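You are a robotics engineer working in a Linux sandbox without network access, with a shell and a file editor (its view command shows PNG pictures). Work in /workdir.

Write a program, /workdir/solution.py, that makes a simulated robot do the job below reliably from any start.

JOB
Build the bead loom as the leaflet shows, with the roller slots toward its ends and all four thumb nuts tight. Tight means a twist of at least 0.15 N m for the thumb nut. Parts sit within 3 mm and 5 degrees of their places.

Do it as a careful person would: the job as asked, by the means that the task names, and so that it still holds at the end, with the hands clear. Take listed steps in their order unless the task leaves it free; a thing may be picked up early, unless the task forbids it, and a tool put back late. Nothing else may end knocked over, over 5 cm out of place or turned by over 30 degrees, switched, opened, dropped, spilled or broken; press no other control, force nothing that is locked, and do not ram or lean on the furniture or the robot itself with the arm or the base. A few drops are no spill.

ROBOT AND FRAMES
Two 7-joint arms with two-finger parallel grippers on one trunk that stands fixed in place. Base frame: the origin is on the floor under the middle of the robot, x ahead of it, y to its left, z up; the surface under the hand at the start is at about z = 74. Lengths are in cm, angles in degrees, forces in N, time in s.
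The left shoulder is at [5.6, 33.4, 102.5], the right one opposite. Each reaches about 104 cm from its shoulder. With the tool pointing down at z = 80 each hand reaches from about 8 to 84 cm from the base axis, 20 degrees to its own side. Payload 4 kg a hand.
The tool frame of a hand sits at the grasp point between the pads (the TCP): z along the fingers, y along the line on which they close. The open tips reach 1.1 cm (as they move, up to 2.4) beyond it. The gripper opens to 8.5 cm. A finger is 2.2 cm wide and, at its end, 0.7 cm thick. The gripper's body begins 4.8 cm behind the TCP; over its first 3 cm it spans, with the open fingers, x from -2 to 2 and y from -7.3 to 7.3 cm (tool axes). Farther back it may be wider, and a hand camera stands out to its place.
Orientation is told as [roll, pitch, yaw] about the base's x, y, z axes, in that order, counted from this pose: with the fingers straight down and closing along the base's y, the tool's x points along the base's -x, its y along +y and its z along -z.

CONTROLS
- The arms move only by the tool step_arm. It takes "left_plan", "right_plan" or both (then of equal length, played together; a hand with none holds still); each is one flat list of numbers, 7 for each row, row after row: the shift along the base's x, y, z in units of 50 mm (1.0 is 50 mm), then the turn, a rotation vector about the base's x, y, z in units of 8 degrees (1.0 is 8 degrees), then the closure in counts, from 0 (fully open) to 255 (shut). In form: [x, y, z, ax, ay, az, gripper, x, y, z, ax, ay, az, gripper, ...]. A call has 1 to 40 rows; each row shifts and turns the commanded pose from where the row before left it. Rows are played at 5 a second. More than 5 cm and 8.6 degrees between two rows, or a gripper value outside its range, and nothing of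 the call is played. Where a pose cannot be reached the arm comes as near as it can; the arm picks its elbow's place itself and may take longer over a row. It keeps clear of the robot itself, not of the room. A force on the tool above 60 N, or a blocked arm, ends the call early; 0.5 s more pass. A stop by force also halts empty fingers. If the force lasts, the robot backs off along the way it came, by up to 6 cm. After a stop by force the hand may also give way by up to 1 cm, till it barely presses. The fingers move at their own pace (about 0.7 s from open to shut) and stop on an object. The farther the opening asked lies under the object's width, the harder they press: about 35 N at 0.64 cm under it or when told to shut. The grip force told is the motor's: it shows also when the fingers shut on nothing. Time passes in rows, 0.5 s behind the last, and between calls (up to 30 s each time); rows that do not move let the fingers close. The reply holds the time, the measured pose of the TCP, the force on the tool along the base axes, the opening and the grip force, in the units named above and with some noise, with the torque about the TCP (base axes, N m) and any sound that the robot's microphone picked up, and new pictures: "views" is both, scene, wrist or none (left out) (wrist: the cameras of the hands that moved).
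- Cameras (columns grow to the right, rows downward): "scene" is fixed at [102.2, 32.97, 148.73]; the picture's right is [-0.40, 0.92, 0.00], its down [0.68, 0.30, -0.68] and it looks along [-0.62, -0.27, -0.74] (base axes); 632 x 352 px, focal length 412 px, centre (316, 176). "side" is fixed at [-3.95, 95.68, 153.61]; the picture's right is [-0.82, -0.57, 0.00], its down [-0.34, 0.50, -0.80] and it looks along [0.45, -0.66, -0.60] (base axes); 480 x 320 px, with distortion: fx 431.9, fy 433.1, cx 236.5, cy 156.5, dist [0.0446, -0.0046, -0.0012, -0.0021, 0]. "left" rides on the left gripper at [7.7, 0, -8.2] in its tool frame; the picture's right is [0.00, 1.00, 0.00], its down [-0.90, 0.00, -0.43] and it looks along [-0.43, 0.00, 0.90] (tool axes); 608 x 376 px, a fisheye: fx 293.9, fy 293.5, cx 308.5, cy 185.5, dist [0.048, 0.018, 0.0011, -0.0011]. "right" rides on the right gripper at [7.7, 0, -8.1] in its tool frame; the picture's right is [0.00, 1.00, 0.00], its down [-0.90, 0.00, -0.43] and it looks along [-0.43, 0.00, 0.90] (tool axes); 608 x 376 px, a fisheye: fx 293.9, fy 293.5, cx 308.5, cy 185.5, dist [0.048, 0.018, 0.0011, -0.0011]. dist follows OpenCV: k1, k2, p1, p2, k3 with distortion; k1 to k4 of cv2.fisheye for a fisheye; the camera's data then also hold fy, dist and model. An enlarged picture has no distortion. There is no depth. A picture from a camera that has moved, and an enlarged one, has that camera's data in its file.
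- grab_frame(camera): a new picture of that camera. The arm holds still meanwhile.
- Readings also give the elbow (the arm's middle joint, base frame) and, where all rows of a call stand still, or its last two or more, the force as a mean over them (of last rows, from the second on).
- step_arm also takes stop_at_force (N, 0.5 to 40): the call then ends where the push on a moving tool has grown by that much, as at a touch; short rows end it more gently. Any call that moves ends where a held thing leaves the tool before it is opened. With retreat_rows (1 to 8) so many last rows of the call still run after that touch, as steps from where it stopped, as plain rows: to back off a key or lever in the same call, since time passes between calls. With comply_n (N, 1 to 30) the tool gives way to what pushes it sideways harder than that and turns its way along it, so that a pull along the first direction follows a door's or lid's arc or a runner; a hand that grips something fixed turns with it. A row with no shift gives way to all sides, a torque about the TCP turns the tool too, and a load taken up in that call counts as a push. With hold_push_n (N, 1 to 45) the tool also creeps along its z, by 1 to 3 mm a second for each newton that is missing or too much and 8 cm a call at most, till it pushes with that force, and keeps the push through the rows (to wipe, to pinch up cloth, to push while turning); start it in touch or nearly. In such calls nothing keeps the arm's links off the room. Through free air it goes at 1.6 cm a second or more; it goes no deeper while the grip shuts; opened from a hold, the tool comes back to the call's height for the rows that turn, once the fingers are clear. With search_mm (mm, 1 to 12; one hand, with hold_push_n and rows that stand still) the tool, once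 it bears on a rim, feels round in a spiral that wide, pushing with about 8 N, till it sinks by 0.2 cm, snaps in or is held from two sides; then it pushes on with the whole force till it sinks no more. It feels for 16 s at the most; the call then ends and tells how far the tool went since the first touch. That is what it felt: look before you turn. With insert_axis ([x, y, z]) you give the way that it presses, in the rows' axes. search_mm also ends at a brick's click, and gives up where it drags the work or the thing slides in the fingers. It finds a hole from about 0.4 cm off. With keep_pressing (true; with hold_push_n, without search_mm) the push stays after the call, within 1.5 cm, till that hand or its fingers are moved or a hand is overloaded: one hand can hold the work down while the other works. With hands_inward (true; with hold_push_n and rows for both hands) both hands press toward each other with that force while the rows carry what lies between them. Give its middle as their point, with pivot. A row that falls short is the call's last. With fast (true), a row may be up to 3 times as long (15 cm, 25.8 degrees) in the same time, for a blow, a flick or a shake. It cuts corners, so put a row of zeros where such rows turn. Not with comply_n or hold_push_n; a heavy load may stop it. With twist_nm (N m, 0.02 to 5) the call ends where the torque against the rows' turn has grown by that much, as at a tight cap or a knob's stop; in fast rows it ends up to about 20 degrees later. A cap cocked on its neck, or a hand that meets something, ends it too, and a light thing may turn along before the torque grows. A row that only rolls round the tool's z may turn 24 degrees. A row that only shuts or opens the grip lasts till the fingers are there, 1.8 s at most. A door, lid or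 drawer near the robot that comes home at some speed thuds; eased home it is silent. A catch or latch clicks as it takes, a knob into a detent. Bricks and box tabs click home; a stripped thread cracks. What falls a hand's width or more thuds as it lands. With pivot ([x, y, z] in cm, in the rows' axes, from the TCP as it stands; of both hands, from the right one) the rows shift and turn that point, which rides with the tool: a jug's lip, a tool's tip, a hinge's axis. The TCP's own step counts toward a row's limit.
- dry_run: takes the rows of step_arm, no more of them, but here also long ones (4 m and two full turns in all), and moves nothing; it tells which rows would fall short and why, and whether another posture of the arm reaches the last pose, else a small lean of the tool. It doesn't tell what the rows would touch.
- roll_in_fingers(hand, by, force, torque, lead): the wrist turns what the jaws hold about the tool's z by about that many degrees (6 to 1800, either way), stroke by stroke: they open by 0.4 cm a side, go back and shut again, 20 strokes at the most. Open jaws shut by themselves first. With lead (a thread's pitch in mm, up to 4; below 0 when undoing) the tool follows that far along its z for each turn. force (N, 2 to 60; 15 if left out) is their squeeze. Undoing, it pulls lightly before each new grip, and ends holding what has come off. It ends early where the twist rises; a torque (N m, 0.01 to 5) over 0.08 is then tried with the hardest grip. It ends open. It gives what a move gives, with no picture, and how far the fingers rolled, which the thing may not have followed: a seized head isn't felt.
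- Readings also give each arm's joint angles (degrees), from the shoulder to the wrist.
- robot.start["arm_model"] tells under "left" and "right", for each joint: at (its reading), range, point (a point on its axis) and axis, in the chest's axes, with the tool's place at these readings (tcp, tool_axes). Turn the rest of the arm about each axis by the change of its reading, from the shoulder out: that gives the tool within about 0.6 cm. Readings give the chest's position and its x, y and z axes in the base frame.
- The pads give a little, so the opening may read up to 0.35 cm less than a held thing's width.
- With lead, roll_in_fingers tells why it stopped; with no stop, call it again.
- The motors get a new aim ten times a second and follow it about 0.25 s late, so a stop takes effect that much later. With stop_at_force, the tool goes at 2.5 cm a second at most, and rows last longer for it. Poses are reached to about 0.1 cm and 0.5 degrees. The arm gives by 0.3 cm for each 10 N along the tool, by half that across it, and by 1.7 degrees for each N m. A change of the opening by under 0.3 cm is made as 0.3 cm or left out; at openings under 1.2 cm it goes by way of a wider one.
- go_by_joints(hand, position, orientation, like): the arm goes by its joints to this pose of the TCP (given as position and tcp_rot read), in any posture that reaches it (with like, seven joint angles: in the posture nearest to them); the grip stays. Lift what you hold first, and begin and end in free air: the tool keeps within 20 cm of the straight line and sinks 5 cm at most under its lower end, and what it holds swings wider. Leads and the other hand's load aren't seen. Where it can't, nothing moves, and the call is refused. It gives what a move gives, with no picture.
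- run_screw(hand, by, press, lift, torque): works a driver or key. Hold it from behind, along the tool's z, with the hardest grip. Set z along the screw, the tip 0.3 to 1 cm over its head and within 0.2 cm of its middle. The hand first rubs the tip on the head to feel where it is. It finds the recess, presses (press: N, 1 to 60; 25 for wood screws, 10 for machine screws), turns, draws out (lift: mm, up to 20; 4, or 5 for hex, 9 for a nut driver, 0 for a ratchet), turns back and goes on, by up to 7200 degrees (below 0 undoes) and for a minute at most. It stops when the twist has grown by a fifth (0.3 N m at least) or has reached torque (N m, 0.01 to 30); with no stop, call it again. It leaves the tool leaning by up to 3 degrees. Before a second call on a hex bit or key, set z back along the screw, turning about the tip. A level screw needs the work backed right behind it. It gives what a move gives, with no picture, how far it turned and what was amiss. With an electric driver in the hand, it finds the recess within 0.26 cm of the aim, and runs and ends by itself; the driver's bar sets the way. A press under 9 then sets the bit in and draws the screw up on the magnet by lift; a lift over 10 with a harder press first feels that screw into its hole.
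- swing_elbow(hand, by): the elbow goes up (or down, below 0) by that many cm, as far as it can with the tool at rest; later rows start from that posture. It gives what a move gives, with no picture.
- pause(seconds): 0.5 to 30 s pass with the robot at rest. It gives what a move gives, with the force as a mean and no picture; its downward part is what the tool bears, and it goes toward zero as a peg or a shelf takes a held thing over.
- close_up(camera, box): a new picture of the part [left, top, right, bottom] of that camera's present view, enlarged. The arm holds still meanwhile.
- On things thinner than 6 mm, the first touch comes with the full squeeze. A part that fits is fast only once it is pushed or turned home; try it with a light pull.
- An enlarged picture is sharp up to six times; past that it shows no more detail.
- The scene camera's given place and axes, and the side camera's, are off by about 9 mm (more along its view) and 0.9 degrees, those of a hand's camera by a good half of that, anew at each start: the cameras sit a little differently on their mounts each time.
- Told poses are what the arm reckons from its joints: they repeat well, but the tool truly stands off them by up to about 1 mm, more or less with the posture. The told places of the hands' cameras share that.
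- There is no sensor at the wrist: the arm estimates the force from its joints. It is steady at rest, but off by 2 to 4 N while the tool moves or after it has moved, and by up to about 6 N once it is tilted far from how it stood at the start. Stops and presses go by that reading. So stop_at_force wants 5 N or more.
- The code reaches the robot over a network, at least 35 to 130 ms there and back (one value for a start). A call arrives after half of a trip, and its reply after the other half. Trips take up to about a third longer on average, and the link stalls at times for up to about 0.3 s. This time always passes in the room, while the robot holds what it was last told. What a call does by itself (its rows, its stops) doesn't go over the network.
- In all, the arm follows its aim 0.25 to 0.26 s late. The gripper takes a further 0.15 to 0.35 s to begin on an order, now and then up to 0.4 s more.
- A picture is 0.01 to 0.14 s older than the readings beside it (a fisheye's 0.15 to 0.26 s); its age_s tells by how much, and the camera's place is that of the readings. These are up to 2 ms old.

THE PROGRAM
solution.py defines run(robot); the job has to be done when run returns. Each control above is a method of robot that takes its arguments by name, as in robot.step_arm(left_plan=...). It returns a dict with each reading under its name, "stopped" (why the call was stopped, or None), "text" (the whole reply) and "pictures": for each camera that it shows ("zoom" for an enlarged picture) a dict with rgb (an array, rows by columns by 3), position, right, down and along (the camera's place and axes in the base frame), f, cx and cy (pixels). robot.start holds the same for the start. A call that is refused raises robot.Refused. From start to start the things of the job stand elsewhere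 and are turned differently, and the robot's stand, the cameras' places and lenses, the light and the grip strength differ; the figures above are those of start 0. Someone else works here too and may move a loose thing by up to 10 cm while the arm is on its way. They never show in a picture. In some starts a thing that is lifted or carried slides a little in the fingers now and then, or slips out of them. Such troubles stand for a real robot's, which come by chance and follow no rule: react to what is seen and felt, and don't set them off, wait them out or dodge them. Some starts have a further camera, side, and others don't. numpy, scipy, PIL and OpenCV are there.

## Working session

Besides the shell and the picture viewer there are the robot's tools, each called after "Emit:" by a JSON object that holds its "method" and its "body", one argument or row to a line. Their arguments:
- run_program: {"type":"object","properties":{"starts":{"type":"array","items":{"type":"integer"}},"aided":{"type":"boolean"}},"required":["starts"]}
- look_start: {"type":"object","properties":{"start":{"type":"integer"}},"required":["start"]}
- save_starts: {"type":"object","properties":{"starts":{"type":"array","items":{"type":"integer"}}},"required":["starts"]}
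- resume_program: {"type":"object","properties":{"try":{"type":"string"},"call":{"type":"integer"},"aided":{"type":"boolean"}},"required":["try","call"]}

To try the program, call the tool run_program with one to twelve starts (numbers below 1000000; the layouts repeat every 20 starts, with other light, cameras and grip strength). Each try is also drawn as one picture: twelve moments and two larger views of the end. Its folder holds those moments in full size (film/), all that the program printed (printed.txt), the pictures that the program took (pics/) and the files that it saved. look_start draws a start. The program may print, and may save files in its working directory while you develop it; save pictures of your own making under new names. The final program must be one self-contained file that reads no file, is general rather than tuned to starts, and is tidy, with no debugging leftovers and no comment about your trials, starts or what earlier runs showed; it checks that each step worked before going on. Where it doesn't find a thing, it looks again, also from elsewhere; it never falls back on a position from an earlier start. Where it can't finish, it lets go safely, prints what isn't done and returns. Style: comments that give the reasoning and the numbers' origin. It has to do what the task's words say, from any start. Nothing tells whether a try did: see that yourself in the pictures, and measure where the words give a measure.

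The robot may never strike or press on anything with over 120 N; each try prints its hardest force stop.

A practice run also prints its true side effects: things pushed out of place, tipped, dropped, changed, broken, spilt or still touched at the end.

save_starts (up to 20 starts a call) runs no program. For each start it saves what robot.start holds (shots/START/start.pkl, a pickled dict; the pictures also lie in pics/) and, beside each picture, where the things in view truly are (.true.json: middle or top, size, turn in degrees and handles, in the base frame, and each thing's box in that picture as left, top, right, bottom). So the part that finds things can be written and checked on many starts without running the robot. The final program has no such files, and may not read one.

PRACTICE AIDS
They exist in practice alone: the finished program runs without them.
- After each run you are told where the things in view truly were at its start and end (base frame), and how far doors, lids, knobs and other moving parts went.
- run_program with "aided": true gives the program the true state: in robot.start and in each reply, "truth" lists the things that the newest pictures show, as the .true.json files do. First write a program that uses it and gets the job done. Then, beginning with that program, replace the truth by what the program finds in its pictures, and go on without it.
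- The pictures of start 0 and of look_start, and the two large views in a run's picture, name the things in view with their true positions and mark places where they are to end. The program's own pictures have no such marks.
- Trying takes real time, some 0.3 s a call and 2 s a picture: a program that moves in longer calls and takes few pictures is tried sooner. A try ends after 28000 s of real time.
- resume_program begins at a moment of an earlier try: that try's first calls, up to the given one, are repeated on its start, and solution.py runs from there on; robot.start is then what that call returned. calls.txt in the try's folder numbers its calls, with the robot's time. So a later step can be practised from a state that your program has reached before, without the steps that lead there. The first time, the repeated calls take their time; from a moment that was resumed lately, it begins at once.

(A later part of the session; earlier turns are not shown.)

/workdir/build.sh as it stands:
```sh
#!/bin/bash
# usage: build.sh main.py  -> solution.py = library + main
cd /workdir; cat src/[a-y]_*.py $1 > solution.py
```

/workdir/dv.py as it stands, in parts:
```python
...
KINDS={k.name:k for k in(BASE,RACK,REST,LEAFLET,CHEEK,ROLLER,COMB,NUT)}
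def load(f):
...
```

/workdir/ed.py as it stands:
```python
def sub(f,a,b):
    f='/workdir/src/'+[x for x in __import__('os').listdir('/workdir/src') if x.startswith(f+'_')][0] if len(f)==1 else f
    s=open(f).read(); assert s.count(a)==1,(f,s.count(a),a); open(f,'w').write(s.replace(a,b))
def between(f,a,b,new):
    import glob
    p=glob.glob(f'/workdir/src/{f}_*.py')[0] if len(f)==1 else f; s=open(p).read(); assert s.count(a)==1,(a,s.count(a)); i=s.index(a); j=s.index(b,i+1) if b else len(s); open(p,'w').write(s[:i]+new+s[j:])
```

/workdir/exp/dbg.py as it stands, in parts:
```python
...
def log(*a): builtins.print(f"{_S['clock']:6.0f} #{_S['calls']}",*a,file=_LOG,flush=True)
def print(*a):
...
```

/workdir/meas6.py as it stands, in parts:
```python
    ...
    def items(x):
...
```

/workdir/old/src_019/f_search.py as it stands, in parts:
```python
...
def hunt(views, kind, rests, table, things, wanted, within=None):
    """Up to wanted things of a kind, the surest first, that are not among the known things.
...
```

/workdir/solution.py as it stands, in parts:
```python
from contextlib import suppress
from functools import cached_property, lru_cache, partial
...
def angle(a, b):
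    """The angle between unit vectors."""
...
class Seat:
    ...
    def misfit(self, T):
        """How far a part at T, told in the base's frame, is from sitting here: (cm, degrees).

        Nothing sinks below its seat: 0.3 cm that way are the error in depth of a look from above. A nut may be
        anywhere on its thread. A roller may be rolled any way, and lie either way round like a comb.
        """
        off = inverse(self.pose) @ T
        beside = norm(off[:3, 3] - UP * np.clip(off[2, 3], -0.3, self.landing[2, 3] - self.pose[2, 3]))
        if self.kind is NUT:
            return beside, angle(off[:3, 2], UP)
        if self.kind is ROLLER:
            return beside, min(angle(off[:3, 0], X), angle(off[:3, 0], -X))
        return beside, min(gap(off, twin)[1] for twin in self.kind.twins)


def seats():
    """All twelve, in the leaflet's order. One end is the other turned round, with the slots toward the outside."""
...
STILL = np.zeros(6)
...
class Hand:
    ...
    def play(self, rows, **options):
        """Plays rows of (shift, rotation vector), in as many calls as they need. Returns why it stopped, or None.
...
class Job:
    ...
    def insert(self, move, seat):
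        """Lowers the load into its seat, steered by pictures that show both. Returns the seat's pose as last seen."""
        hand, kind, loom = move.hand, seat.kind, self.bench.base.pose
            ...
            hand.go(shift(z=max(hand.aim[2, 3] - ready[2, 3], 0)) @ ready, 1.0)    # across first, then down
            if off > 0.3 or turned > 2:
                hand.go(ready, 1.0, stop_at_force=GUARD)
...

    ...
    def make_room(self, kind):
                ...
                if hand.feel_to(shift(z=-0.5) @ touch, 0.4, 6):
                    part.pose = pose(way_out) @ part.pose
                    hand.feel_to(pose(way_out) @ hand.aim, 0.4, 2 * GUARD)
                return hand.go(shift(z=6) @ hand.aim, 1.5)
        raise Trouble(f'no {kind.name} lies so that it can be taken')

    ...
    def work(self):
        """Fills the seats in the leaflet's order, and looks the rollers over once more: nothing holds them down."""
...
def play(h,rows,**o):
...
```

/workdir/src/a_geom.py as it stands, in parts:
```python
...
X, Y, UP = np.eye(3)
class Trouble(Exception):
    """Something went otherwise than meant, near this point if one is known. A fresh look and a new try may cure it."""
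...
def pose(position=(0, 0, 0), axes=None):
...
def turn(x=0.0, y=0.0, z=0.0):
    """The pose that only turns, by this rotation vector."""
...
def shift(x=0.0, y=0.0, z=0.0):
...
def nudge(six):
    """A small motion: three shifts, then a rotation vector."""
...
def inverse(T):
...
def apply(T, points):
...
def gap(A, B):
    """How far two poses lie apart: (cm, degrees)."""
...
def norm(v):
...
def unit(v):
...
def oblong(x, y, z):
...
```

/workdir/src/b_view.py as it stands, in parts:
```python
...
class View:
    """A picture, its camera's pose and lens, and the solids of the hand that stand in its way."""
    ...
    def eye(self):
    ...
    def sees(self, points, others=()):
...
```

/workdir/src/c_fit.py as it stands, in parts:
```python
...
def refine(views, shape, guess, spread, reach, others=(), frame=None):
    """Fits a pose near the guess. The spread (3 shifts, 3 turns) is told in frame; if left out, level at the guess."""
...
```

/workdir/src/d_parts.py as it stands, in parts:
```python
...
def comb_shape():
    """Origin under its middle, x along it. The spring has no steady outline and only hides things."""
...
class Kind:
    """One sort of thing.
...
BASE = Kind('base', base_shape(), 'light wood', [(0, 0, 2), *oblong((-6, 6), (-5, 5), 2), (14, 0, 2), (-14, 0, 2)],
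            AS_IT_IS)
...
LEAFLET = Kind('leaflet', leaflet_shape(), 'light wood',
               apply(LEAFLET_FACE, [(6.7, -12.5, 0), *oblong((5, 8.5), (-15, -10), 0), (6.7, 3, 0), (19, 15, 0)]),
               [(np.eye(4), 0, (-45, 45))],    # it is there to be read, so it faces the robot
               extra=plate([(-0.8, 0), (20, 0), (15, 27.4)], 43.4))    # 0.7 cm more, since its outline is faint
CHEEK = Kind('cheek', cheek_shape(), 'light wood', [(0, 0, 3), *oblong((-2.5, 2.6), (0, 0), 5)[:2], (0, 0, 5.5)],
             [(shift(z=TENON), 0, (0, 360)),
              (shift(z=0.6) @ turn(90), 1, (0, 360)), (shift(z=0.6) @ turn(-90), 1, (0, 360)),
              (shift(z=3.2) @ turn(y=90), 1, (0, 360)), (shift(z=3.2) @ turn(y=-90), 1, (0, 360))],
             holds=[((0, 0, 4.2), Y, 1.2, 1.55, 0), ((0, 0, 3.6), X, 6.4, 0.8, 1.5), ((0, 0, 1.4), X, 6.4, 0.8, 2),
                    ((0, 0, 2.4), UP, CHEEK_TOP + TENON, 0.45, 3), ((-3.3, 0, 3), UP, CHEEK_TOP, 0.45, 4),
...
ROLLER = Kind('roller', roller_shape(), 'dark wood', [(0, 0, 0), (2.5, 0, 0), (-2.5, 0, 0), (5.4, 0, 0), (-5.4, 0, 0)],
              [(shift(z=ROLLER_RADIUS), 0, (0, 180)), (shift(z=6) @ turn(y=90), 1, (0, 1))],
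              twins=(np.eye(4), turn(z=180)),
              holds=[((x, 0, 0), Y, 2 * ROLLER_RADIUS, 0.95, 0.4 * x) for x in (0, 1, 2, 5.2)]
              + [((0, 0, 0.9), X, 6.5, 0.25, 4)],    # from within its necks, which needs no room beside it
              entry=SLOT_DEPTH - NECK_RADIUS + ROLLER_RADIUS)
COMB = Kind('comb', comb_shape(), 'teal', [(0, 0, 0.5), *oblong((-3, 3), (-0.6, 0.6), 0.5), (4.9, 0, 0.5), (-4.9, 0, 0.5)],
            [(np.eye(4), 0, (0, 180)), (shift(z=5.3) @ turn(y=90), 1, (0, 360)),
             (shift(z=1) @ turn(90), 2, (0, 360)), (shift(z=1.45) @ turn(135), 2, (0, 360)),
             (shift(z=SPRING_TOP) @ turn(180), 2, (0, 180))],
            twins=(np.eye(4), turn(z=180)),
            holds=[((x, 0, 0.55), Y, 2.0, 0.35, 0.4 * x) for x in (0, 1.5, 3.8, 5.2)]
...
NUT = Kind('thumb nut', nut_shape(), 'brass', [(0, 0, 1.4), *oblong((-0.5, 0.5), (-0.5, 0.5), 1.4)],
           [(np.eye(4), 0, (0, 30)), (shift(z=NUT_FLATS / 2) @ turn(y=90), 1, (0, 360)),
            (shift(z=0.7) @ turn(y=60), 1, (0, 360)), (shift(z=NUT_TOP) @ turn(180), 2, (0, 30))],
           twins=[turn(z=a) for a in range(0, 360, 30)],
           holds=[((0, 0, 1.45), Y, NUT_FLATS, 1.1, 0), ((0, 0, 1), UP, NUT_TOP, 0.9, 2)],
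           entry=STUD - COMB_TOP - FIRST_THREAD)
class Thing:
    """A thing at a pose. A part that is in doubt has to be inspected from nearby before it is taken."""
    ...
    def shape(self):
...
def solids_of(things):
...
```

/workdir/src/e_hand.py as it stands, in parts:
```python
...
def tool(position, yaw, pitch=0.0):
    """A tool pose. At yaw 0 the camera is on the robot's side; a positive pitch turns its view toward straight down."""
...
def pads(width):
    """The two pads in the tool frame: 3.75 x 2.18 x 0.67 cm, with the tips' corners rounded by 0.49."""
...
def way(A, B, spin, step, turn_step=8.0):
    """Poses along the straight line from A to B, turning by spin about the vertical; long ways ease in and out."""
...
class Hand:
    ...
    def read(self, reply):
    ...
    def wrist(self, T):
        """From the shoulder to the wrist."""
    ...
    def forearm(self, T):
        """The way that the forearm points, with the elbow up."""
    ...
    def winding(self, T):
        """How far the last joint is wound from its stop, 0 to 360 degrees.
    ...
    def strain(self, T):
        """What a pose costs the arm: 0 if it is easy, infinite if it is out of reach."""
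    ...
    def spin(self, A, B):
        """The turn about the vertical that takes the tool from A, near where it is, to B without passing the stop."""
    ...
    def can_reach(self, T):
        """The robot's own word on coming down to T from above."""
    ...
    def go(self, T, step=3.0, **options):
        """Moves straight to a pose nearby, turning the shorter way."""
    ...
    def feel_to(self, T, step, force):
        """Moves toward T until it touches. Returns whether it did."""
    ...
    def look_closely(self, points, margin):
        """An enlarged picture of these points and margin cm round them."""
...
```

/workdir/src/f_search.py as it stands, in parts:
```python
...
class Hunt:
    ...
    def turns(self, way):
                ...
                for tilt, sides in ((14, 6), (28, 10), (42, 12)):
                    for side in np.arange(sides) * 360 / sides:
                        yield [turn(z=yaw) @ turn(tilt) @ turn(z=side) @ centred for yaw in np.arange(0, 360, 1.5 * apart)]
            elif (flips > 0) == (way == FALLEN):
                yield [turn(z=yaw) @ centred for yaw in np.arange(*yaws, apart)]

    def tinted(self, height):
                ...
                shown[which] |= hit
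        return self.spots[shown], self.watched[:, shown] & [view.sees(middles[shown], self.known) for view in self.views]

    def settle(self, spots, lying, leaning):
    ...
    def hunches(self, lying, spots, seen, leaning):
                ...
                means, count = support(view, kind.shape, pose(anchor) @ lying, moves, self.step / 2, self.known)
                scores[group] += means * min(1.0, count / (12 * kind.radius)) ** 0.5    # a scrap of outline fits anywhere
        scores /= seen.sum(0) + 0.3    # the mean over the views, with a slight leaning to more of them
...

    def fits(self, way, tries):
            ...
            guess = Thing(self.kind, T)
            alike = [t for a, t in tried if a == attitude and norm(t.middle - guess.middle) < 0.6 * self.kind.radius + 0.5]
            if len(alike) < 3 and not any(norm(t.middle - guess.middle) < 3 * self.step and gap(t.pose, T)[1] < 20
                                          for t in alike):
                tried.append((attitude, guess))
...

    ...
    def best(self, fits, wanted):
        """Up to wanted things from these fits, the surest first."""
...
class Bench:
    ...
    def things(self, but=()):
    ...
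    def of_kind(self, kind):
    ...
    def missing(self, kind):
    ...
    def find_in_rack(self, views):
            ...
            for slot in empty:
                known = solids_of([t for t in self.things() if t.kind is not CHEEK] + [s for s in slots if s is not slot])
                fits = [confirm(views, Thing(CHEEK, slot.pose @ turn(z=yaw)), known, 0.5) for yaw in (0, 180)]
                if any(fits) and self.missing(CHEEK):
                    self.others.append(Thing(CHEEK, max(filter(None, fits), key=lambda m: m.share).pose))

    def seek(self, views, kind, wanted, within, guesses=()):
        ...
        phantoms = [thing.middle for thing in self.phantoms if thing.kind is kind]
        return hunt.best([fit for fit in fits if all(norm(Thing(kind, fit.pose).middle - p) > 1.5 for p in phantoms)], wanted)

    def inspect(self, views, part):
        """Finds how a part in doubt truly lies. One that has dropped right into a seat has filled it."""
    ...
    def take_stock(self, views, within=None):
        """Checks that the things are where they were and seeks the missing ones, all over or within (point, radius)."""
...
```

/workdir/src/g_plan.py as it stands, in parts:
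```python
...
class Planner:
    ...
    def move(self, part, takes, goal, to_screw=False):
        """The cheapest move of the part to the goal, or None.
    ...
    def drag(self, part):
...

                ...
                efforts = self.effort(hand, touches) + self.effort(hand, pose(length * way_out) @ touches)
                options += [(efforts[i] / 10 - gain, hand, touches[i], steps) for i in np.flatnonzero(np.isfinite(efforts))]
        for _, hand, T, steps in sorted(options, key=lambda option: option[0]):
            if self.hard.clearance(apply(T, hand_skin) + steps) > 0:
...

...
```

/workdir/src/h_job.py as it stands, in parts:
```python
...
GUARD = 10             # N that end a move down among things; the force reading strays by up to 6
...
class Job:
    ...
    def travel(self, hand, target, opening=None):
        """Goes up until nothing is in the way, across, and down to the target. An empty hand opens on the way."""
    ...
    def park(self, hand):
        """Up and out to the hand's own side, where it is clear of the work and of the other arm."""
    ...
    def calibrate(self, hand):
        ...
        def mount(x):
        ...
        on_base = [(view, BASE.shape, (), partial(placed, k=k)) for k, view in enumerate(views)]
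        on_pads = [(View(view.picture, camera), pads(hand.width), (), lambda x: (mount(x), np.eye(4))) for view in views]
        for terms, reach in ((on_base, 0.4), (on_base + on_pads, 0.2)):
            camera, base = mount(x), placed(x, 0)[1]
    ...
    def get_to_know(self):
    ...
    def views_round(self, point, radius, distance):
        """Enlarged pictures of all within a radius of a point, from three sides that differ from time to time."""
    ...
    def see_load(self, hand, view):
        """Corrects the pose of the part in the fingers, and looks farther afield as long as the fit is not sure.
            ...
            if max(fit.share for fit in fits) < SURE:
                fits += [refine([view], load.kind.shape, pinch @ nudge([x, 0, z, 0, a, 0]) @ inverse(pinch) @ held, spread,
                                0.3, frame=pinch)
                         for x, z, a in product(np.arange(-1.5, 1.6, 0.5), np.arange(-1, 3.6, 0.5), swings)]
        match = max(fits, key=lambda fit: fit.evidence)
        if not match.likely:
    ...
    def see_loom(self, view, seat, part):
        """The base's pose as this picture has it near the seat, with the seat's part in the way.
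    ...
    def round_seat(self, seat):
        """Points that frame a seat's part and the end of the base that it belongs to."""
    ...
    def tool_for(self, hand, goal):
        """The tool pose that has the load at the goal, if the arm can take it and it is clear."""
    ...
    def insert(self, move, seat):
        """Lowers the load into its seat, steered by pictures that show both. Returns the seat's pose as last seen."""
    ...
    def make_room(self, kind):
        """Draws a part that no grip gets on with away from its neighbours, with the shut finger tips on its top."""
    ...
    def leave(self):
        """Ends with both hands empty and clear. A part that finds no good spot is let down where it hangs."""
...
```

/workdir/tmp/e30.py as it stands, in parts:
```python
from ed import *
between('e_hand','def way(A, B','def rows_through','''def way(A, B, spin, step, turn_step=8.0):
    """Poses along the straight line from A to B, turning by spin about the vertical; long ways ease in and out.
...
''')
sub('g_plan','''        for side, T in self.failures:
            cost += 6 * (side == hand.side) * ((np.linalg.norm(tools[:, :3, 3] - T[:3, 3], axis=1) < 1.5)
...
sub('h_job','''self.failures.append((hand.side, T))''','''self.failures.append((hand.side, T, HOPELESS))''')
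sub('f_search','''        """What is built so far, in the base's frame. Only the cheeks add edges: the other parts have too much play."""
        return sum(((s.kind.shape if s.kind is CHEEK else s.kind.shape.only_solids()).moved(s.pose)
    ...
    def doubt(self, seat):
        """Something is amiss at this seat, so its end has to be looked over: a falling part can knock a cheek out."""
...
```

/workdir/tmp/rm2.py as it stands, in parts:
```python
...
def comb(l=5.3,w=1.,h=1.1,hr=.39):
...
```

```bash
cd /workdir; sed -i "s/'e_hand'/'e'/; s/'g_plan'/'g'/; s/'h_job'/'h'/; s/'f_search'/'f'/" tmp/e30.py; PYTHONPATH=. python3 tmp/e30.py; cat > tmp/ins.py <<'EOF'
import sys,re,glob,collections
res=collections.defaultdict(list)
for run in sys.argv[1:]:
  for d in sorted(glob.glob(f'/workdir/runs/{run}*')):
    try: L=open(d+'/log.txt').read().split('\n')
    except: continue
    cur=None
    for l in L:
        m=re.search(r'#\d+ (\w+) ',l+' ')
        if m and m[1]=='insert':
            cur=dict(kind=re.search(r'insert \w+ ([a-z ]+) \[',l)[1],stops=[],looks=0,where=d.split('/')[-1]+' '+l.split()[1],goal=float(re.search(r'>\[.*? ([\d.]+) *\]',l)[1]))
            res[cur['kind']].append(cur)
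        elif m and m[1] in('finish','start_nut','PRINT'): 
            if cur: cur['end']=m[1]
            cur=None
        elif cur is not None:
            if 'see_load' in l: cur['looks']+=1
            if 'FORCE' in l: cur['stops'].append(float(re.search(r'\] \[[-\d.]+, [-\d.]+, ([\d.]+)\]',l)[1]))
for k,v in res.items():
    print(k,len(v),collections.Counter(c['looks'] for c in v))
    for c in v:
        if c['looks']>2: print('   ',c['where'],c['looks'],c['stops'],c.get('end'))
EOF
python3 tmp/ins.py 021 022
```

```text
cheek 84 Counter({2: 61, 0: 16, 3: 7})
    021_start0 #80 3 [82.22] finish
    021_start0 #130 3 [82.08] finish
    021_start12 #56 3 [82.12] finish
    021_start3 #128 3 [82.16, 81.03] finish
    021_start8 #129 3 [82.19] finish
    022_start15 #56 3 [82.09, 81.04] finish
    022_start19 #174 3 [82.18] finish
roller 44 Counter({2: 26, 0: 8, 1: 4, 3: 2, 4: 2, 5: 1, 8: 1})
    021_start0 #208 5 [84.75, 84.73, 81.8] finish
    021_start10 #178 3 [84.35] finish
    021_start11 #153 3 [84.5] finish
    021_start4 #177 4 [83.84] finish
    022_start15 #221 4 [83.77] finish
    022_start16 #229 8 [84.54, 83.34, 82.43, 82.49, 82.45, 82.37] PRINT
comb 35 Counter({2: 30, 0: 3, 3: 1, 1: 1})
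    021_start7 #306 3 [85.53] finish
thumb nut 65 Counter({2: 50, 1: 9, 0: 6})
```

```bash
cd /workdir; cat > tmp/e31.py <<'EOF'
from ed import *
between('h','    def insert(self, move, seat):','    def start_nut','''    def insert(self, move, seat):
        """Lowers the load into its seat, steered by pictures that show both. Returns the seat's pose as last seen.

        The pads fix the part sideways; along them only its depth in the picture tells. So after two misses the aim
        goes to and fro along the pads, in steps of the play that the seats have.
        """
        hand, kind, loom = move.hand, seat.kind, self.bench.base.pose
        place, offsets = inverse(loom) @ move.goal, [0, 0, 0.12, -0.12, 0.24, -0.24]
        self.travel(hand, shift(z=kind.entry + 3) @ move.goal @ inverse(hand.load.pose))
        for _ in range(12):
            view = hand.look_closely(np.vstack([self.round_seat(seat), apply(hand.pose, hand.load.shape.corners)]), 0.5)
            self.see_load(hand, view)
            loom = self.see_loom(view, seat, Thing(kind, hand.pose @ hand.load.pose))
            T = self.tool_for(hand, loom @ place)
            T = pose(offsets[0] * unit(np.cross(T[:3, 1], UP))) @ T
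            ready = shift(z=kind.entry + 0.4) @ T
            off, turned = gap(hand.pose, ready)
            hand.go(shift(z=max(hand.aim[2, 3] - ready[2, 3], 0)) @ ready, 1.0)    # across first, then down
            if off > 0.4 or turned > 2:
                hand.go(ready, 1.0, stop_at_force=GUARD)
                continue
            hand.feel_to(shift(z=-0.4) @ T, 0.3, 6 if kind is NUT else 9)
            if hand.pose[2, 3] - T[2, 3] < 0.25:
                return loom @ seat.pose
            hand.go(ready, 1.0)
            offsets.pop(0)
            if not offsets:
                break
        self.bench.doubt(seat)
        raise Trouble(f'a {kind.name} would not go into its place')

''')
EOF
PYTHONPATH=. python3 tmp/e31.py; grep -n "askew" src/*.py
```

```text
src/f_search.py:322:            beside, askew = seat.misfit(inverse(self.base.pose) @ part.pose)
src/f_search.py:323:            if beside < 0.2 and askew < 3:
src/h_job.py:230:        beside, askew = seat.misfit(inverse(loom) @ match.pose)
src/h_job.py:231:        if not match.likely or beside > 0.24 or askew > 4:
src/h_job.py:342:            raise Trouble('a nut sits askew in the fingers')
```

```bash
cd /workdir; cat > tmp/e32.py <<'EOF'
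from ed import *
sub('h','if off > 0.4 or turned > 2:','if off > 0.3 or turned > 2:')
sub('d','''        Nothing sinks below its seat: 0.3 cm that way are the error in depth of a look from above. A nut may be
        anywhere on its thread. A roller may be rolled any way, and lie either way round like a comb.
''','''        Nothing sinks below its seat: 0.3 cm that way are the error in depth of a look from above. A nut may be
        anywhere on its thread, and so small a thing shows its tilt only to 2 degrees. A roller may be rolled any
        way, and lie either way round like a comb.
''')
sub('d','return beside, angle(off[:3, 2], UP)','return beside, angle(off[:3, 2], UP) - 2')
sub('a','from contextlib import suppress','''"""Builds the bead loom: four cheeks with their slots outward, two rollers, two combs, four thumb nuts.

Everything is found with the hands' cameras, by laying the edges of measured shapes on the pictures. The cameras are
first calibrated on the loom's base. Each part is then steered into its seat by pictures that show part and seat
together, is let down by touch, and is looked at once more where it sits. The nuts are run down in strokes of the
wrist until the twist rises. Whatever goes otherwise than meant raises Trouble; the robot then looks round, finds the
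part however it lies, sets it down and takes it anew if it has to be turned, and goes on.
"""
from contextlib import suppress''')
EOF
PYTHONPATH=. python3 tmp/e32.py; ./build.sh ""; awk 'length>120{print FILENAME":"FNR": "length}' src/*.py; python3 -m pyflakes solution.py 2>&1 | head; python3 -c "import ast;ast.parse(open('solution.py').read())"; cat tmp/reg.py; cat dv.py
```

```text
src/d_parts.py:130: 123
src/f_search.py:140: 123
src/f_search.py:154: 121
src/f_search.py:182: 122
src/f_search.py:197: 123
src/f_search.py:293: 122
src/f_search.py:309: 126
src/g_plan.py:146: 124
src/h_job.py:135: 121
src/h_job.py:191: 123
python3.13: No module named pyflakes
import sys,re; sys.path.insert(0,'/workdir')
from dv import *
for i in sys.argv[1:]:
    f=sorted(glob.glob(f'/workdir/runs/019_start{i}/stock*.pkl'))[0]
    views=[View(v['pic'],v['pose'],v['blockers']) for v in pickle.load(open(f,'rb'))]
    L=open(f'/workdir/runs/019_start{i}/log.txt').read(); m=re.search(r'base \[([^\]]*)\] table \[(.*?)\] \[(.*?)\] ([\d.]+)',L)
    t=Table(views,float(m[4])); t.low,t.high=np.array(m[2].split(),float),np.array(m[3].split(),float)
    b=Bench(t); t0=time.time(); b.find_base(views[:2]); print('base',six(b.base.pose),m[1],time.time()-t0); b.set_base(nudge(np.array(m[1].split(),float)))
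    t0=time.time(); b.take_stock(views); T=truth(int(i))
    print(i,f'{time.time()-t0:.0f}s',len(b.others),[(x.kind.name,round(min([norm((x.middle-np.array(q['centre']))[:2]) for q in T if x.kind.name.split()[-1] in q['name']]+[99]),1)) for x in b.others])
import glob,pickle,os,numpy as np,cv2,time
from mont import mont
from truth import truth
g={}
exec(compile(''.join(open(f).read() for f in sorted(glob.glob('/workdir/src/[a-y]_*.py'))),'src','exec'),g)
globals().update({k:v for k,v in g.items() if not k.startswith('__')})
np.set_printoptions(precision=2,suppress=True,linewidth=200)
def six(T): return np.r_[T[:3,3],Rotation.from_matrix(T[:3,:3]).as_rotvec(degrees=True)]
KINDS={k.name:k for k in(BASE,RACK,REST,LEAFLET,CHEEK,ROLLER,COMB,NUT)}
def load(f):
    d=pickle.load(open(f,'rb'))
    views=[View(dict(v['pic'],rgb=cv2.imdecode(v['pic']['rgb'],1)),v['pose'],v['blockers']) for v in d['views']]
    t=Table.__new__(Table); t.__dict__=d['table']; b=Bench(t); b.base=Thing(BASE,d['base'])
    for s,(f_,dn) in zip(b.seats,d['seats']): s.filled,s.done=f_,dn
    b.others=[Thing(KINDS[n],T,q) for n,T,q in d['others']]; b.in_hand=KINDS.get(d['in_hand']); b.stocked=d['stocked']
    return b,views,d
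def line(t): return f'{t.kind.name} {t.middle} yaw {bearing(t.pose[:3,0]):.0f} up {t.pose[2,:3]}'+(' ?' if t.in_doubt else '')
def overlay(views,things,known=()):
    ims=[]
    for v in views:
        im=v.rgb[:,:,::-1].copy()
        for t in things:
            o=Outline(v,t.kind.shape,t.pose,known); W=int(round(max(.05*o.scale,2))); off,w=o.match(W)
            for q,k,ww in zip(o.pixels,off,w): cv2.circle(im,(int(q[0]),int(q[1])),1,(0,255,0) if ww>0 and abs(k)<.65*W else (0,0,255),-1)
        ims.append(im)
    return ims
```

```bash
cd /workdir; cat > tmp/e33.py <<'EOF'
from ed import *
sub('d','''COMB = Kind('comb', comb_shape(), 'teal', [(0, 0, 0.5), *oblong((-3, 3), (-0.6, 0.6), 0.5), (4.9, 0, 0.5), (-4.9, 0, 0.5)],
''','''COMB = Kind('comb', comb_shape(), 'teal',
            [(0, 0, 0.5), *oblong((-3, 3), (-0.6, 0.6), 0.5), (4.9, 0, 0.5), (-4.9, 0, 0.5)],
''')
sub('f','''                    for side in np.arange(sides) * 360 / sides:
                        yield [turn(z=yaw) @ turn(tilt) @ turn(z=side) @ centred for yaw in np.arange(0, 360, 1.5 * apart)]
''','''                    for side in np.arange(sides) * 360 / sides:
                        tilted = turn(tilt) @ turn(z=side) @ centred
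                        yield [turn(z=yaw) @ tilted for yaw in np.arange(0, 360, 1.5 * apart)]
''')
sub('f','''        return self.spots[shown], self.watched[:, shown] & [view.sees(middles[shown], self.known) for view in self.views]
''','''        seen = [view.sees(middles[shown], self.known) for view in self.views]
        return self.spots[shown], self.watched[:, shown] & seen
''')
sub('f','''** 0.5    # a scrap of outline fits anywhere''','''** 0.5    # a scrap fits anywhere''')
sub('f','''            alike = [t for a, t in tried if a == attitude and norm(t.middle - guess.middle) < 0.6 * self.kind.radius + 0.5]
''','''            alike = [t for a, t in tried
                     if a == attitude and norm(t.middle - guess.middle) < 0.6 * self.kind.radius + 0.5]
''')
sub('f','''                known = solids_of([t for t in self.things() if t.kind is not CHEEK] + [s for s in slots if s is not slot])
''','''                known = solids_of([t for t in self.things() if t.kind is not CHEEK]
                                  + [other for other in slots if other is not slot])
''')
sub('f','''        return hunt.best([fit for fit in fits if all(norm(Thing(kind, fit.pose).middle - p) > 1.5 for p in phantoms)], wanted)
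''','''        fits = [fit for fit in fits if all(norm(Thing(kind, fit.pose).middle - p) > 1.5 for p in phantoms)]
        return hunt.best(fits, wanted)
''')
sub('g','''                options += [(efforts[i] / 10 - gain, hand, touches[i], steps) for i in np.flatnonzero(np.isfinite(efforts))]
''','''                options += [(effort / 10 - gain, hand, T, steps) for effort, T in zip(efforts, touches) if effort < np.inf]
''')
sub('g','''                options += [(effort / 10 - gain, hand, T, steps) for effort, T in zip(efforts, touches) if effort < np.inf]
''','''                options += [(e / 10 - gain, hand, T, steps) for e, T in zip(efforts, touches) if np.isfinite(e)]
''')
sub('h','''        on_pads = [(View(view.picture, camera), pads(hand.width), (), lambda x: (mount(x), np.eye(4))) for view in views]
''','''        on_pads = [(View(v.picture, camera), pads(hand.width), (), lambda x: (mount(x), np.eye(4))) for v in views]
''')
sub('h','''                fits += [refine([view], load.kind.shape, pinch @ nudge([x, 0, z, 0, a, 0]) @ inverse(pinch) @ held, spread,
                                0.3, frame=pinch)
                         for x, z, a in product(np.arange(-1.5, 1.6, 0.5), np.arange(-1, 3.6, 0.5), swings)]
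''','''                guesses = [pinch @ nudge([x, 0, z, 0, swing, 0]) @ inverse(pinch) @ held
                           for x, z, swing in product(np.arange(-1.5, 1.6, 0.5), np.arange(-1, 3.6, 0.5), swings)]
                fits += [refine([view], load.kind.shape, T, spread, 0.3, frame=pinch) for T in guesses]
''')
EOF
PYTHONPATH=. python3 tmp/e33.py; awk 'length>120{print FILENAME":"FNR": "length}' src/*.py
cat > tmp/reg2.py <<'EOF'
import sys,re; sys.path.insert(0,'/workdir')
from dv import *
cv2.setNumThreads(1)
def off(x,T):
    w=x.kind.name.split()[-1]
    c=[q for q in T if w in q['name'] and (w in('rack','rest') or ('rack' not in q['name'] and 'rest' not in q['name']))]
    mid=apply(x.pose,(x.kind.shape.corners.min(0)+x.kind.shape.corners.max(0))/2)
    return min([norm((mid-np.array(q['centre']))[:2 if not x.kind.holds else 3]) for q in c]+[99])
for f in sys.argv[1:]:
    b,views,d=load(f); old=list(b.others); t0=time.time(); msg=''
    try:
        if 'insp' in f: b.inspect(views,b.others[d['part']])
        else: b.take_stock(views,d['within'])
    except Trouble as e: msg=str(e)
    new=[t for t in b.others if t not in old and t.kind is not LEAFLET]
    es=[round(off(t,d['truth']),1) for t in new]
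    print(f.split('runs/')[-1],f'{time.time()-t0:.0f}s',len(new),[(t.kind.name[-5:],e) for t,e in zip(new,es) if e>0.5 or len(new)<3],'missing',[k.name for k in KINDS.values() if k is not BASE and b.missing(k)],msg,flush=True)
EOF
ls runs/021*/stock*.pkl runs/021*/insp*.pkl runs/022*/stock*.pkl runs/022*/insp*.pkl | wc -l
export OMP_NUM_THREADS=1 OPENBLAS_NUM_THREADS=1
ls runs/021*/stock*.pkl runs/021*/insp*.pkl runs/022*/stock*.pkl runs/022*/insp*.pkl > tmp/all.txt
nohup sh -c "awk 'NR%2==0' tmp/all.txt | xargs python3 tmp/reg2.py > tmp/r0.txt 2>&1" >/dev/null 2>&1 &
nohup sh -c "awk 'NR%2==1' tmp/all.txt | xargs python3 tmp/reg2.py > tmp/r1.txt 2>&1" >/dev/null 2>&1 &
sleep 420; cat tmp/r0.txt tmp/r1.txt | sort
```

```text
156
021_start0/insp0172.pkl 2s 1 [('oller', 0.1)] missing [] 
021_start0/stock0045.pkl 46s 14 [(' rest', 99)] missing [] 
021_start0/stock0166.pkl 5s 1 [('oller', 0.2)] missing [] 
021_start10/insp0592.pkl 1s 1 [('b nut', 0.2)] missing [] 
021_start10/stock0046.pkl 34s 14 [(' rest', 99)] missing [] 
021_start11/stock0045.pkl 43s 14 [(' rest', 99)] missing [] 
021_start12/insp0504.pkl 2s 1 [('b nut', 0.1)] missing [] 
021_start12/stock0045.pkl 37s 14 [] missing [] 
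021_start12/stock0497.pkl 6s 1 [('b nut', 0.2)] missing [] 
021_start2/insp0249.pkl 5s 0 [] missing [] 
021_start2/insp0276.pkl 3s 1 [('comb', 0.0)] missing [] 
021_start2/stock0046.pkl 34s 14 [(' rest', 99)] missing [] 
021_start2/stock0243.pkl 6s 1 [('comb', 0.1)] missing [] 
021_start3/insp0167.pkl 14s 1 [('oller', 0.1)] missing [] 
021_start3/insp0218.pkl 31s 1 [('oller', 0.0)] missing [] 
021_start3/stock0045.pkl 38s 14 [(' rest', 99)] missing [] 
021_start3/stock0161.pkl 5s 1 [('oller', 0.1)] missing [] 
021_start3/stock0211.pkl 35s 1 [('oller', 0.1)] missing [] 
021_start4/stock0045.pkl 42s 14 [(' rest', 99)] missing [] 
021_start6/stock0046.pkl 41s 14 [(' rest', 99)] missing [] 
021_start7/insp0163.pkl 2s 1 [('oller', 0.1)] missing [] 
021_start7/insp0267.pkl 34s 0 [] missing [] 
021_start7/insp0294.pkl 3s 1 [('comb', 0.0)] missing [] 
021_start7/stock0045.pkl 37s 14 [(' rest', 99)] missing [] 
021_start7/stock0157.pkl 6s 1 [('oller', 0.1)] missing [] 
021_start7/stock0261.pkl 5s 1 [('comb', 0.7)] missing [] 
021_start8/stock0046.pkl 36s 14 [(' rest', 99)] missing [] 
022_start1/insp0072.pkl 34s 1 [('cheek', 0.1)] missing [] 
022_start1/insp0123.pkl 7s 1 [('cheek', 0.1)] missing [] 
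022_start1/insp0195.pkl 7s 1 [('cheek', 0.1)] missing [] 
022_start1/insp0223.pkl 4s 1 [('cheek', 0.2)] missing [] 
022_start1/insp0347.pkl 5s 1 [('comb', 0.7)] missing [] 
022_start1/insp0373.pkl 17s 1 [('comb', 0.1)] missing [] 
022_start1/insp0454.pkl 19s 0 [] missing ['thumb nut'] what looked like a thumb nut is none
022_start1/stock0066.pkl 23s 1 [('cheek', 0.1)] missing [] 
022_start1/stock0340.pkl 6s 1 [('comb', 0.8)] missing [] 
022_start1/stock0435.pkl 35s 1 [('b nut', 17.0)] missing [] 
022_start1/stock0460.pkl 32s 0 [] missing ['thumb nut'] 
022_start1/stock0498.pkl 29s 1 [('b nut', 18.8)] missing [] 
022_start13/insp0172.pkl 7s 1 [('cheek', 0.1)] missing [] 
022_start13/insp0277.pkl 3s 0 [] missing [] 
022_start13/insp0423.pkl 2s 1 [('b nut', 0.1)] missing [] 
022_start13/insp0497.pkl 3s 1 [('b nut', 0.1)] missing [] 
022_start13/stock0045.pkl 43s 14 [] missing [] 
```

```bash
cd /workdir; cat > exp/t_reach.py <<'EOF'


def main(robot):
    job=Job(robot); job.get_to_know(); rng=np.random.default_rng(1)
    for h in job.hands: job.park(h)
    b=job.bench
    for h in job.hands:
        n=bad=0
        while n<150:
            a=rng.uniform(0,2*np.pi); l=rng.uniform(0,56)
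            T=pose((rng.uniform(28,70),rng.uniform(-45,45),77))@turn(l*np.cos(a),l*np.sin(a))@tool((0,0,0),rng.uniform(-180,180))
            s=float(h.strain(T)+h.strain(shift(z=10)@T))
            if not s<8: continue
            n+=1
            if not h.can_reach(T):
                bad+=1; log('BAD',h.side,T[:3,3],'lean',round(l),'dir',T[:3,2],'strain',round(s,1),'wind',round(float(h.winding(T))),'bend',round(float(angle(h.forearm(T),T[:3,2]))),'span',round(norm(h.wrist(T))),'rows',len(way(h.aim,shift(z=10)@T,h.spin(h.aim,shift(z=10)@T),15.,30.))+1)
        print(h.side,'bad',bad,'of',n)
    for kind in (COMB,ROLLER,NUT):
        part=b.of_kind(kind)[0]; was=part.middle
        try:
            job.make_room(kind); log('moved',was,part.middle)
            b.inspect(job.views_round(part.middle,kind.radius+3,24),part)
        except Trouble as e: print(e)
    job.leave()
EOF
sleep 500; cat tmp/r0.txt tmp/r1.txt | wc -l
```

```text
118
```

```bash
cd /workdir; sleep 480; cat tmp/r0.txt tmp/r1.txt | wc -l; cat tmp/r0.txt tmp/r1.txt | sort | grep 022_ | grep -vE " 1 \[\('[a-z ]*', 0\.[0-3]\)\] missing \[\] $" | grep -v "stock004[56]"; cat tmp/r0.txt tmp/r1.txt | awk '{print $2}' | tr -d s | sort -n | tail -8 | xargs
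```

```text
155
022_start1/insp0347.pkl 5s 1 [('comb', 0.7)] missing [] 
022_start1/insp0442.pkl 13s 0 [] missing ['thumb nut'] what looked like a thumb nut is none
022_start1/insp0454.pkl 19s 0 [] missing ['thumb nut'] what looked like a thumb nut is none
022_start1/stock0340.pkl 6s 1 [('comb', 0.8)] missing [] 
022_start1/stock0418.pkl 27s 0 [] missing ['thumb nut'] 
022_start1/stock0435.pkl 35s 1 [('b nut', 17.0)] missing [] 
022_start1/stock0448.pkl 21s 1 [('b nut', 20.3)] missing [] 
022_start1/stock0460.pkl 32s 0 [] missing ['thumb nut'] 
022_start1/stock0481.pkl 21s 1 [('b nut', 0.1)] missing ['thumb nut'] 
022_start1/stock0498.pkl 29s 1 [('b nut', 18.8)] missing [] 
022_start13/insp0277.pkl 3s 0 [] missing [] 
022_start13/insp0528.pkl 2s 0 [] missing [] 
022_start13/stock0321.pkl 5s 1 [('comb', 0.8)] missing [] 
022_start14/insp0409.pkl 3s 0 [] missing [] 
022_start14/insp0467.pkl 4s 0 [] missing [] 
022_start14/insp0653.pkl 8s 0 [] missing ['thumb nut'] what looked like a thumb nut is none
022_start14/stock0429.pkl 5s 1 [('comb', 0.8)] missing [] 
022_start14/stock0461.pkl 6s 1 [('comb', 0.6)] missing [] 
022_start15/stock0361.pkl 0s 0 [] missing [] 
022_start15/stock0398.pkl 0s 0 [] missing [] 
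022_start15/stock0435.pkl 0s 0 [] missing [] 
022_start15/stock0472.pkl 0s 0 [] missing [] 
022_start15/stock0509.pkl 0s 0 [] missing [] 
022_start15/stock0546.pkl 0s 0 [] missing [] 
022_start15/stock0583.pkl 0s 0 [] missing [] 
022_start16/insp0072.pkl 6s 1 [('cheek', 0.1)] missing ['thumb nut'] 
022_start16/stock0066.pkl 39s 1 [('cheek', 0.1)] missing ['thumb nut'] 
022_start16/stock0092.pkl 33s 2 [('b nut', 0.1), ('cheek', 0.1)] missing [] 
022_start16/stock0356.pkl 0s 0 [] missing [] 
022_start16/stock0395.pkl 0s 0 [] missing [] 
022_start16/stock0434.pkl 0s 0 [] missing [] 
022_start16/stock0473.pkl 0s 0 [] missing [] 
022_start18/insp0449.pkl 3s 0 [] missing [] 
022_start18/stock0218.pkl 5s 2 [('comb', 0.1), ('oller', 0.2)] missing [] 
022_start19/stock0237.pkl 61s 0 [] missing ['roller'] 
43 43 44 46 46 47 61 77
```

```bash
cd /workdir; sleep 60; pgrep -f reg2 ; ./build.sh "exp/dbg.py exp/t_reach.py"; python3 -c "import ast;ast.parse(open('solution.py').read());print('ok')"; tail -1 tmp/r0.txt tmp/r1.txt 2>/dev/null | tail -3
```

```text
ok
```

Emit:
{"method": "run_program", "body": {
  "starts": [8],
  "aided": true
}}

```text
start 8: the program ran to its end; ended at 259 s after 389 calls; force stops 0; side effects: none; picture: runs/023_start8/film.png
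truly, at the start (base frame, cm): loom base middle [45.3, 6.9, 75.0], turned 86.0 degrees; loom cheek middle [38.6, 35.6, 79.0], turned -76.0 degrees; loom cheek middle [44.0, 37.0, 79.0], turned -76.0 degrees; loom cheek middle [49.5, 38.4, 79.0], turned -76.0 degrees; loom cheek middle [54.9, 39.7, 79.0], turned -76.0 degrees; warp roller middle [52.9, -13.3, 75.8], turned -89.0 degrees; warp comb middle [36.5, -11.3, 74.9], turned -91.0 degrees; warp roller middle [61.4, -26.7, 75.2], turned 105.0 degrees; warp comb middle [37.2, -22.4, 74.9], turned -11.0 degrees; thumb nut middle [27.1, 23.4, 75.0], turned -85.0 degrees; thumb nut middle [32.5, 11.3, 75.0], turned -1.0 degrees; thumb nut middle [32.1, 4.1, 75.0], turned 67.0 degrees; thumb nut middle [27.4, -16.0, 75.0], turned -4.0 degrees; roller rest middle [53.0, -16.3, 74.5], turned -89.0 degrees; leaflet middle [71.6, 0.0, 87.3], turned -89.0 degrees; cheek rack middle [46.8, 37.7, 74.8], turned -76.0 degrees
truly, at the end (base frame, cm): loom base middle [45.3, 6.9, 75.0], turned 86.0 degrees; loom cheek middle [38.6, 35.6, 79.0], turned -76.0 degrees; loom cheek middle [44.0, 37.0, 79.0], turned -76.0 degrees; loom cheek middle [49.5, 38.4, 79.0], turned -76.0 degrees; loom cheek middle [54.9, 39.7, 79.0], turned -76.0 degrees; warp roller middle [52.9, -13.3, 75.8], turned -89.0 degrees; warp comb middle [36.5, -11.3, 74.9], turned -91.0 degrees; warp roller middle [61.4, -26.7, 75.2], turned 105.0 degrees; warp comb middle [37.3, -22.5, 74.9], turned -11.0 degrees; thumb nut middle [27.1, 23.4, 75.0], turned -85.0 degrees; thumb nut middle [32.7, 11.4, 75.0], turned -1.0 degrees; thumb nut middle [32.1, 4.1, 75.0], turned 67.0 degrees; thumb nut middle [27.4, -16.0, 75.0], turned -4.0 degrees; cheek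 rack middle [46.8, 37.7, 74.8], turned -76.0 degrees; roller rest middle [53.0, -16.3, 74.5], turned -89.0 degrees; thread spool middle [75.0, 55.0, 76.2], turned -180.0 degrees
132 left bad 0 of 150
132 right bad 0 of 150
```

```bash
cd /workdir; grep -vE "calibrate|new |TRUE" runs/023_start8/log.txt | cut -c1-220 | tail -30
```

```text
     0 #0 find_table
    40 #20   camera [  8.06  -0.1   -8.67 -19.97 -19.43  88.66] base [45.32  6.9  73.98  0.    0.   86.08]
    62 #29   camera [  8.27   0.3   -9.21 -19.97 -19.84  88.61] base [45.34  6.82 73.97  0.    0.   86.14]
    62 #29 survey
    97 #46 take_stock 36s base [45.37  6.86 73.97  0.    0.   86.13] table [ 24. -51.] [84. 67.] 73.97 missing []
   132 #197 PRINT left bad 0 of 150
   132 #347 PRINT right bad 0 of 150
   132 #347 make_room comb
   161 #351     step_arm {'stop_at_force': 6} ['stopped in row 14 (left hand): FORCE'] [37.12, -22.59, 78.19] [-0.6, -0.3, -0.6] 0.0
   165 #353 moved [ 37.14 -22.46  74.35] [ 40.14 -22.46  74.35]
   181 #361 inspect comb [ 40.14 -22.46  74.35] yaw 79 up [-0.    0.03  1.  ] ?
   181 #361     is 1s comb [ 37.33 -22.51  74.57] yaw 79 up [0.   0.01 1.  ] sh 0.94 d010
   181 #361 make_room roller
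   192 #365     step_arm {'stop_at_force': 6} ['stopped in row 13 (right hand): FORCE'] [52.89, -13.38, 79.3] [-0.4, 0.8, 2.6] 0.0
   197 #367 moved [ 52.91 -13.34  75.71] [ 52.91 -16.34  75.71]
   213 #374 inspect roller [ 52.91 -16.34  75.71] yaw 1 up [-0.02 -0.01  1.  ] ?
   213 #374     is 2s roller [ 52.89 -13.32  75.6 ] yaw -179 up [0.02 0.06 1.  ] sh 0.71 d013
   213 #374 make_room thumb nut
   231 #378     step_arm {'stop_at_force': 6} ['stopped in row 13 (right hand): FORCE'] [32.38, 11.14, 78.36] [1.3, 1.0, 2.7] 0.0
   236 #380 moved [32.51 11.28 75.33] [35.28 12.43 75.33]
   252 #388 inspect thumb nut [35.28 12.43 75.33] yaw 4 up [-0.    0.02  1.  ] ?
   252 #388     is 1s thumb nut [32.64 11.38 75.42] yaw 13 up [-0.    0.01  1.  ] sh 0.84 d016
   252 #388 leave
   259 #389 real 166
```

```bash
cd /workdir; cat > tmp/e34.py <<'EOF'
from ed import *
sub('h','''                    part.pose = pose(way_out) @ part.pose
''','''                    part.pose = pose(way_out) @ part.pose
                    hand.play([np.r_[0, 0, -0.2, 0, 0, 0], STILL])    # the arm's give makes this about 7 N
''')
EOF
PYTHONPATH=. python3 tmp/e34.py; cat > exp/t_over.py <<'EOF'


def main(robot):
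    job=Job(robot); gk=job.get_to_know; b=job.bench
    def get():
        gk()
        for kind in (COMB,NUT):
            part=b.of_kind(kind)[0]; was=part.middle
            try:
                job.make_room(kind); log('moved',was,part.middle)
                b.inspect(job.views_round(part.middle,kind.radius+3,24),part)
            except Trouble as e: print(e)
    job.get_to_know=get
    job.work()
    job.get_to_know=lambda:None
    for k in range(1):
        log('LOOKOVER')
        for s in b.seats[:4:2]: b.doubt(s)
        job.work()
    job.leave(); print('done',sum(s.done for s in b.seats))
EOF
./build.sh "exp/dbg.py exp/t_over.py"; python3 -c "import ast;ast.parse(open('solution.py').read());print('ok')"
```

```text
ok
```

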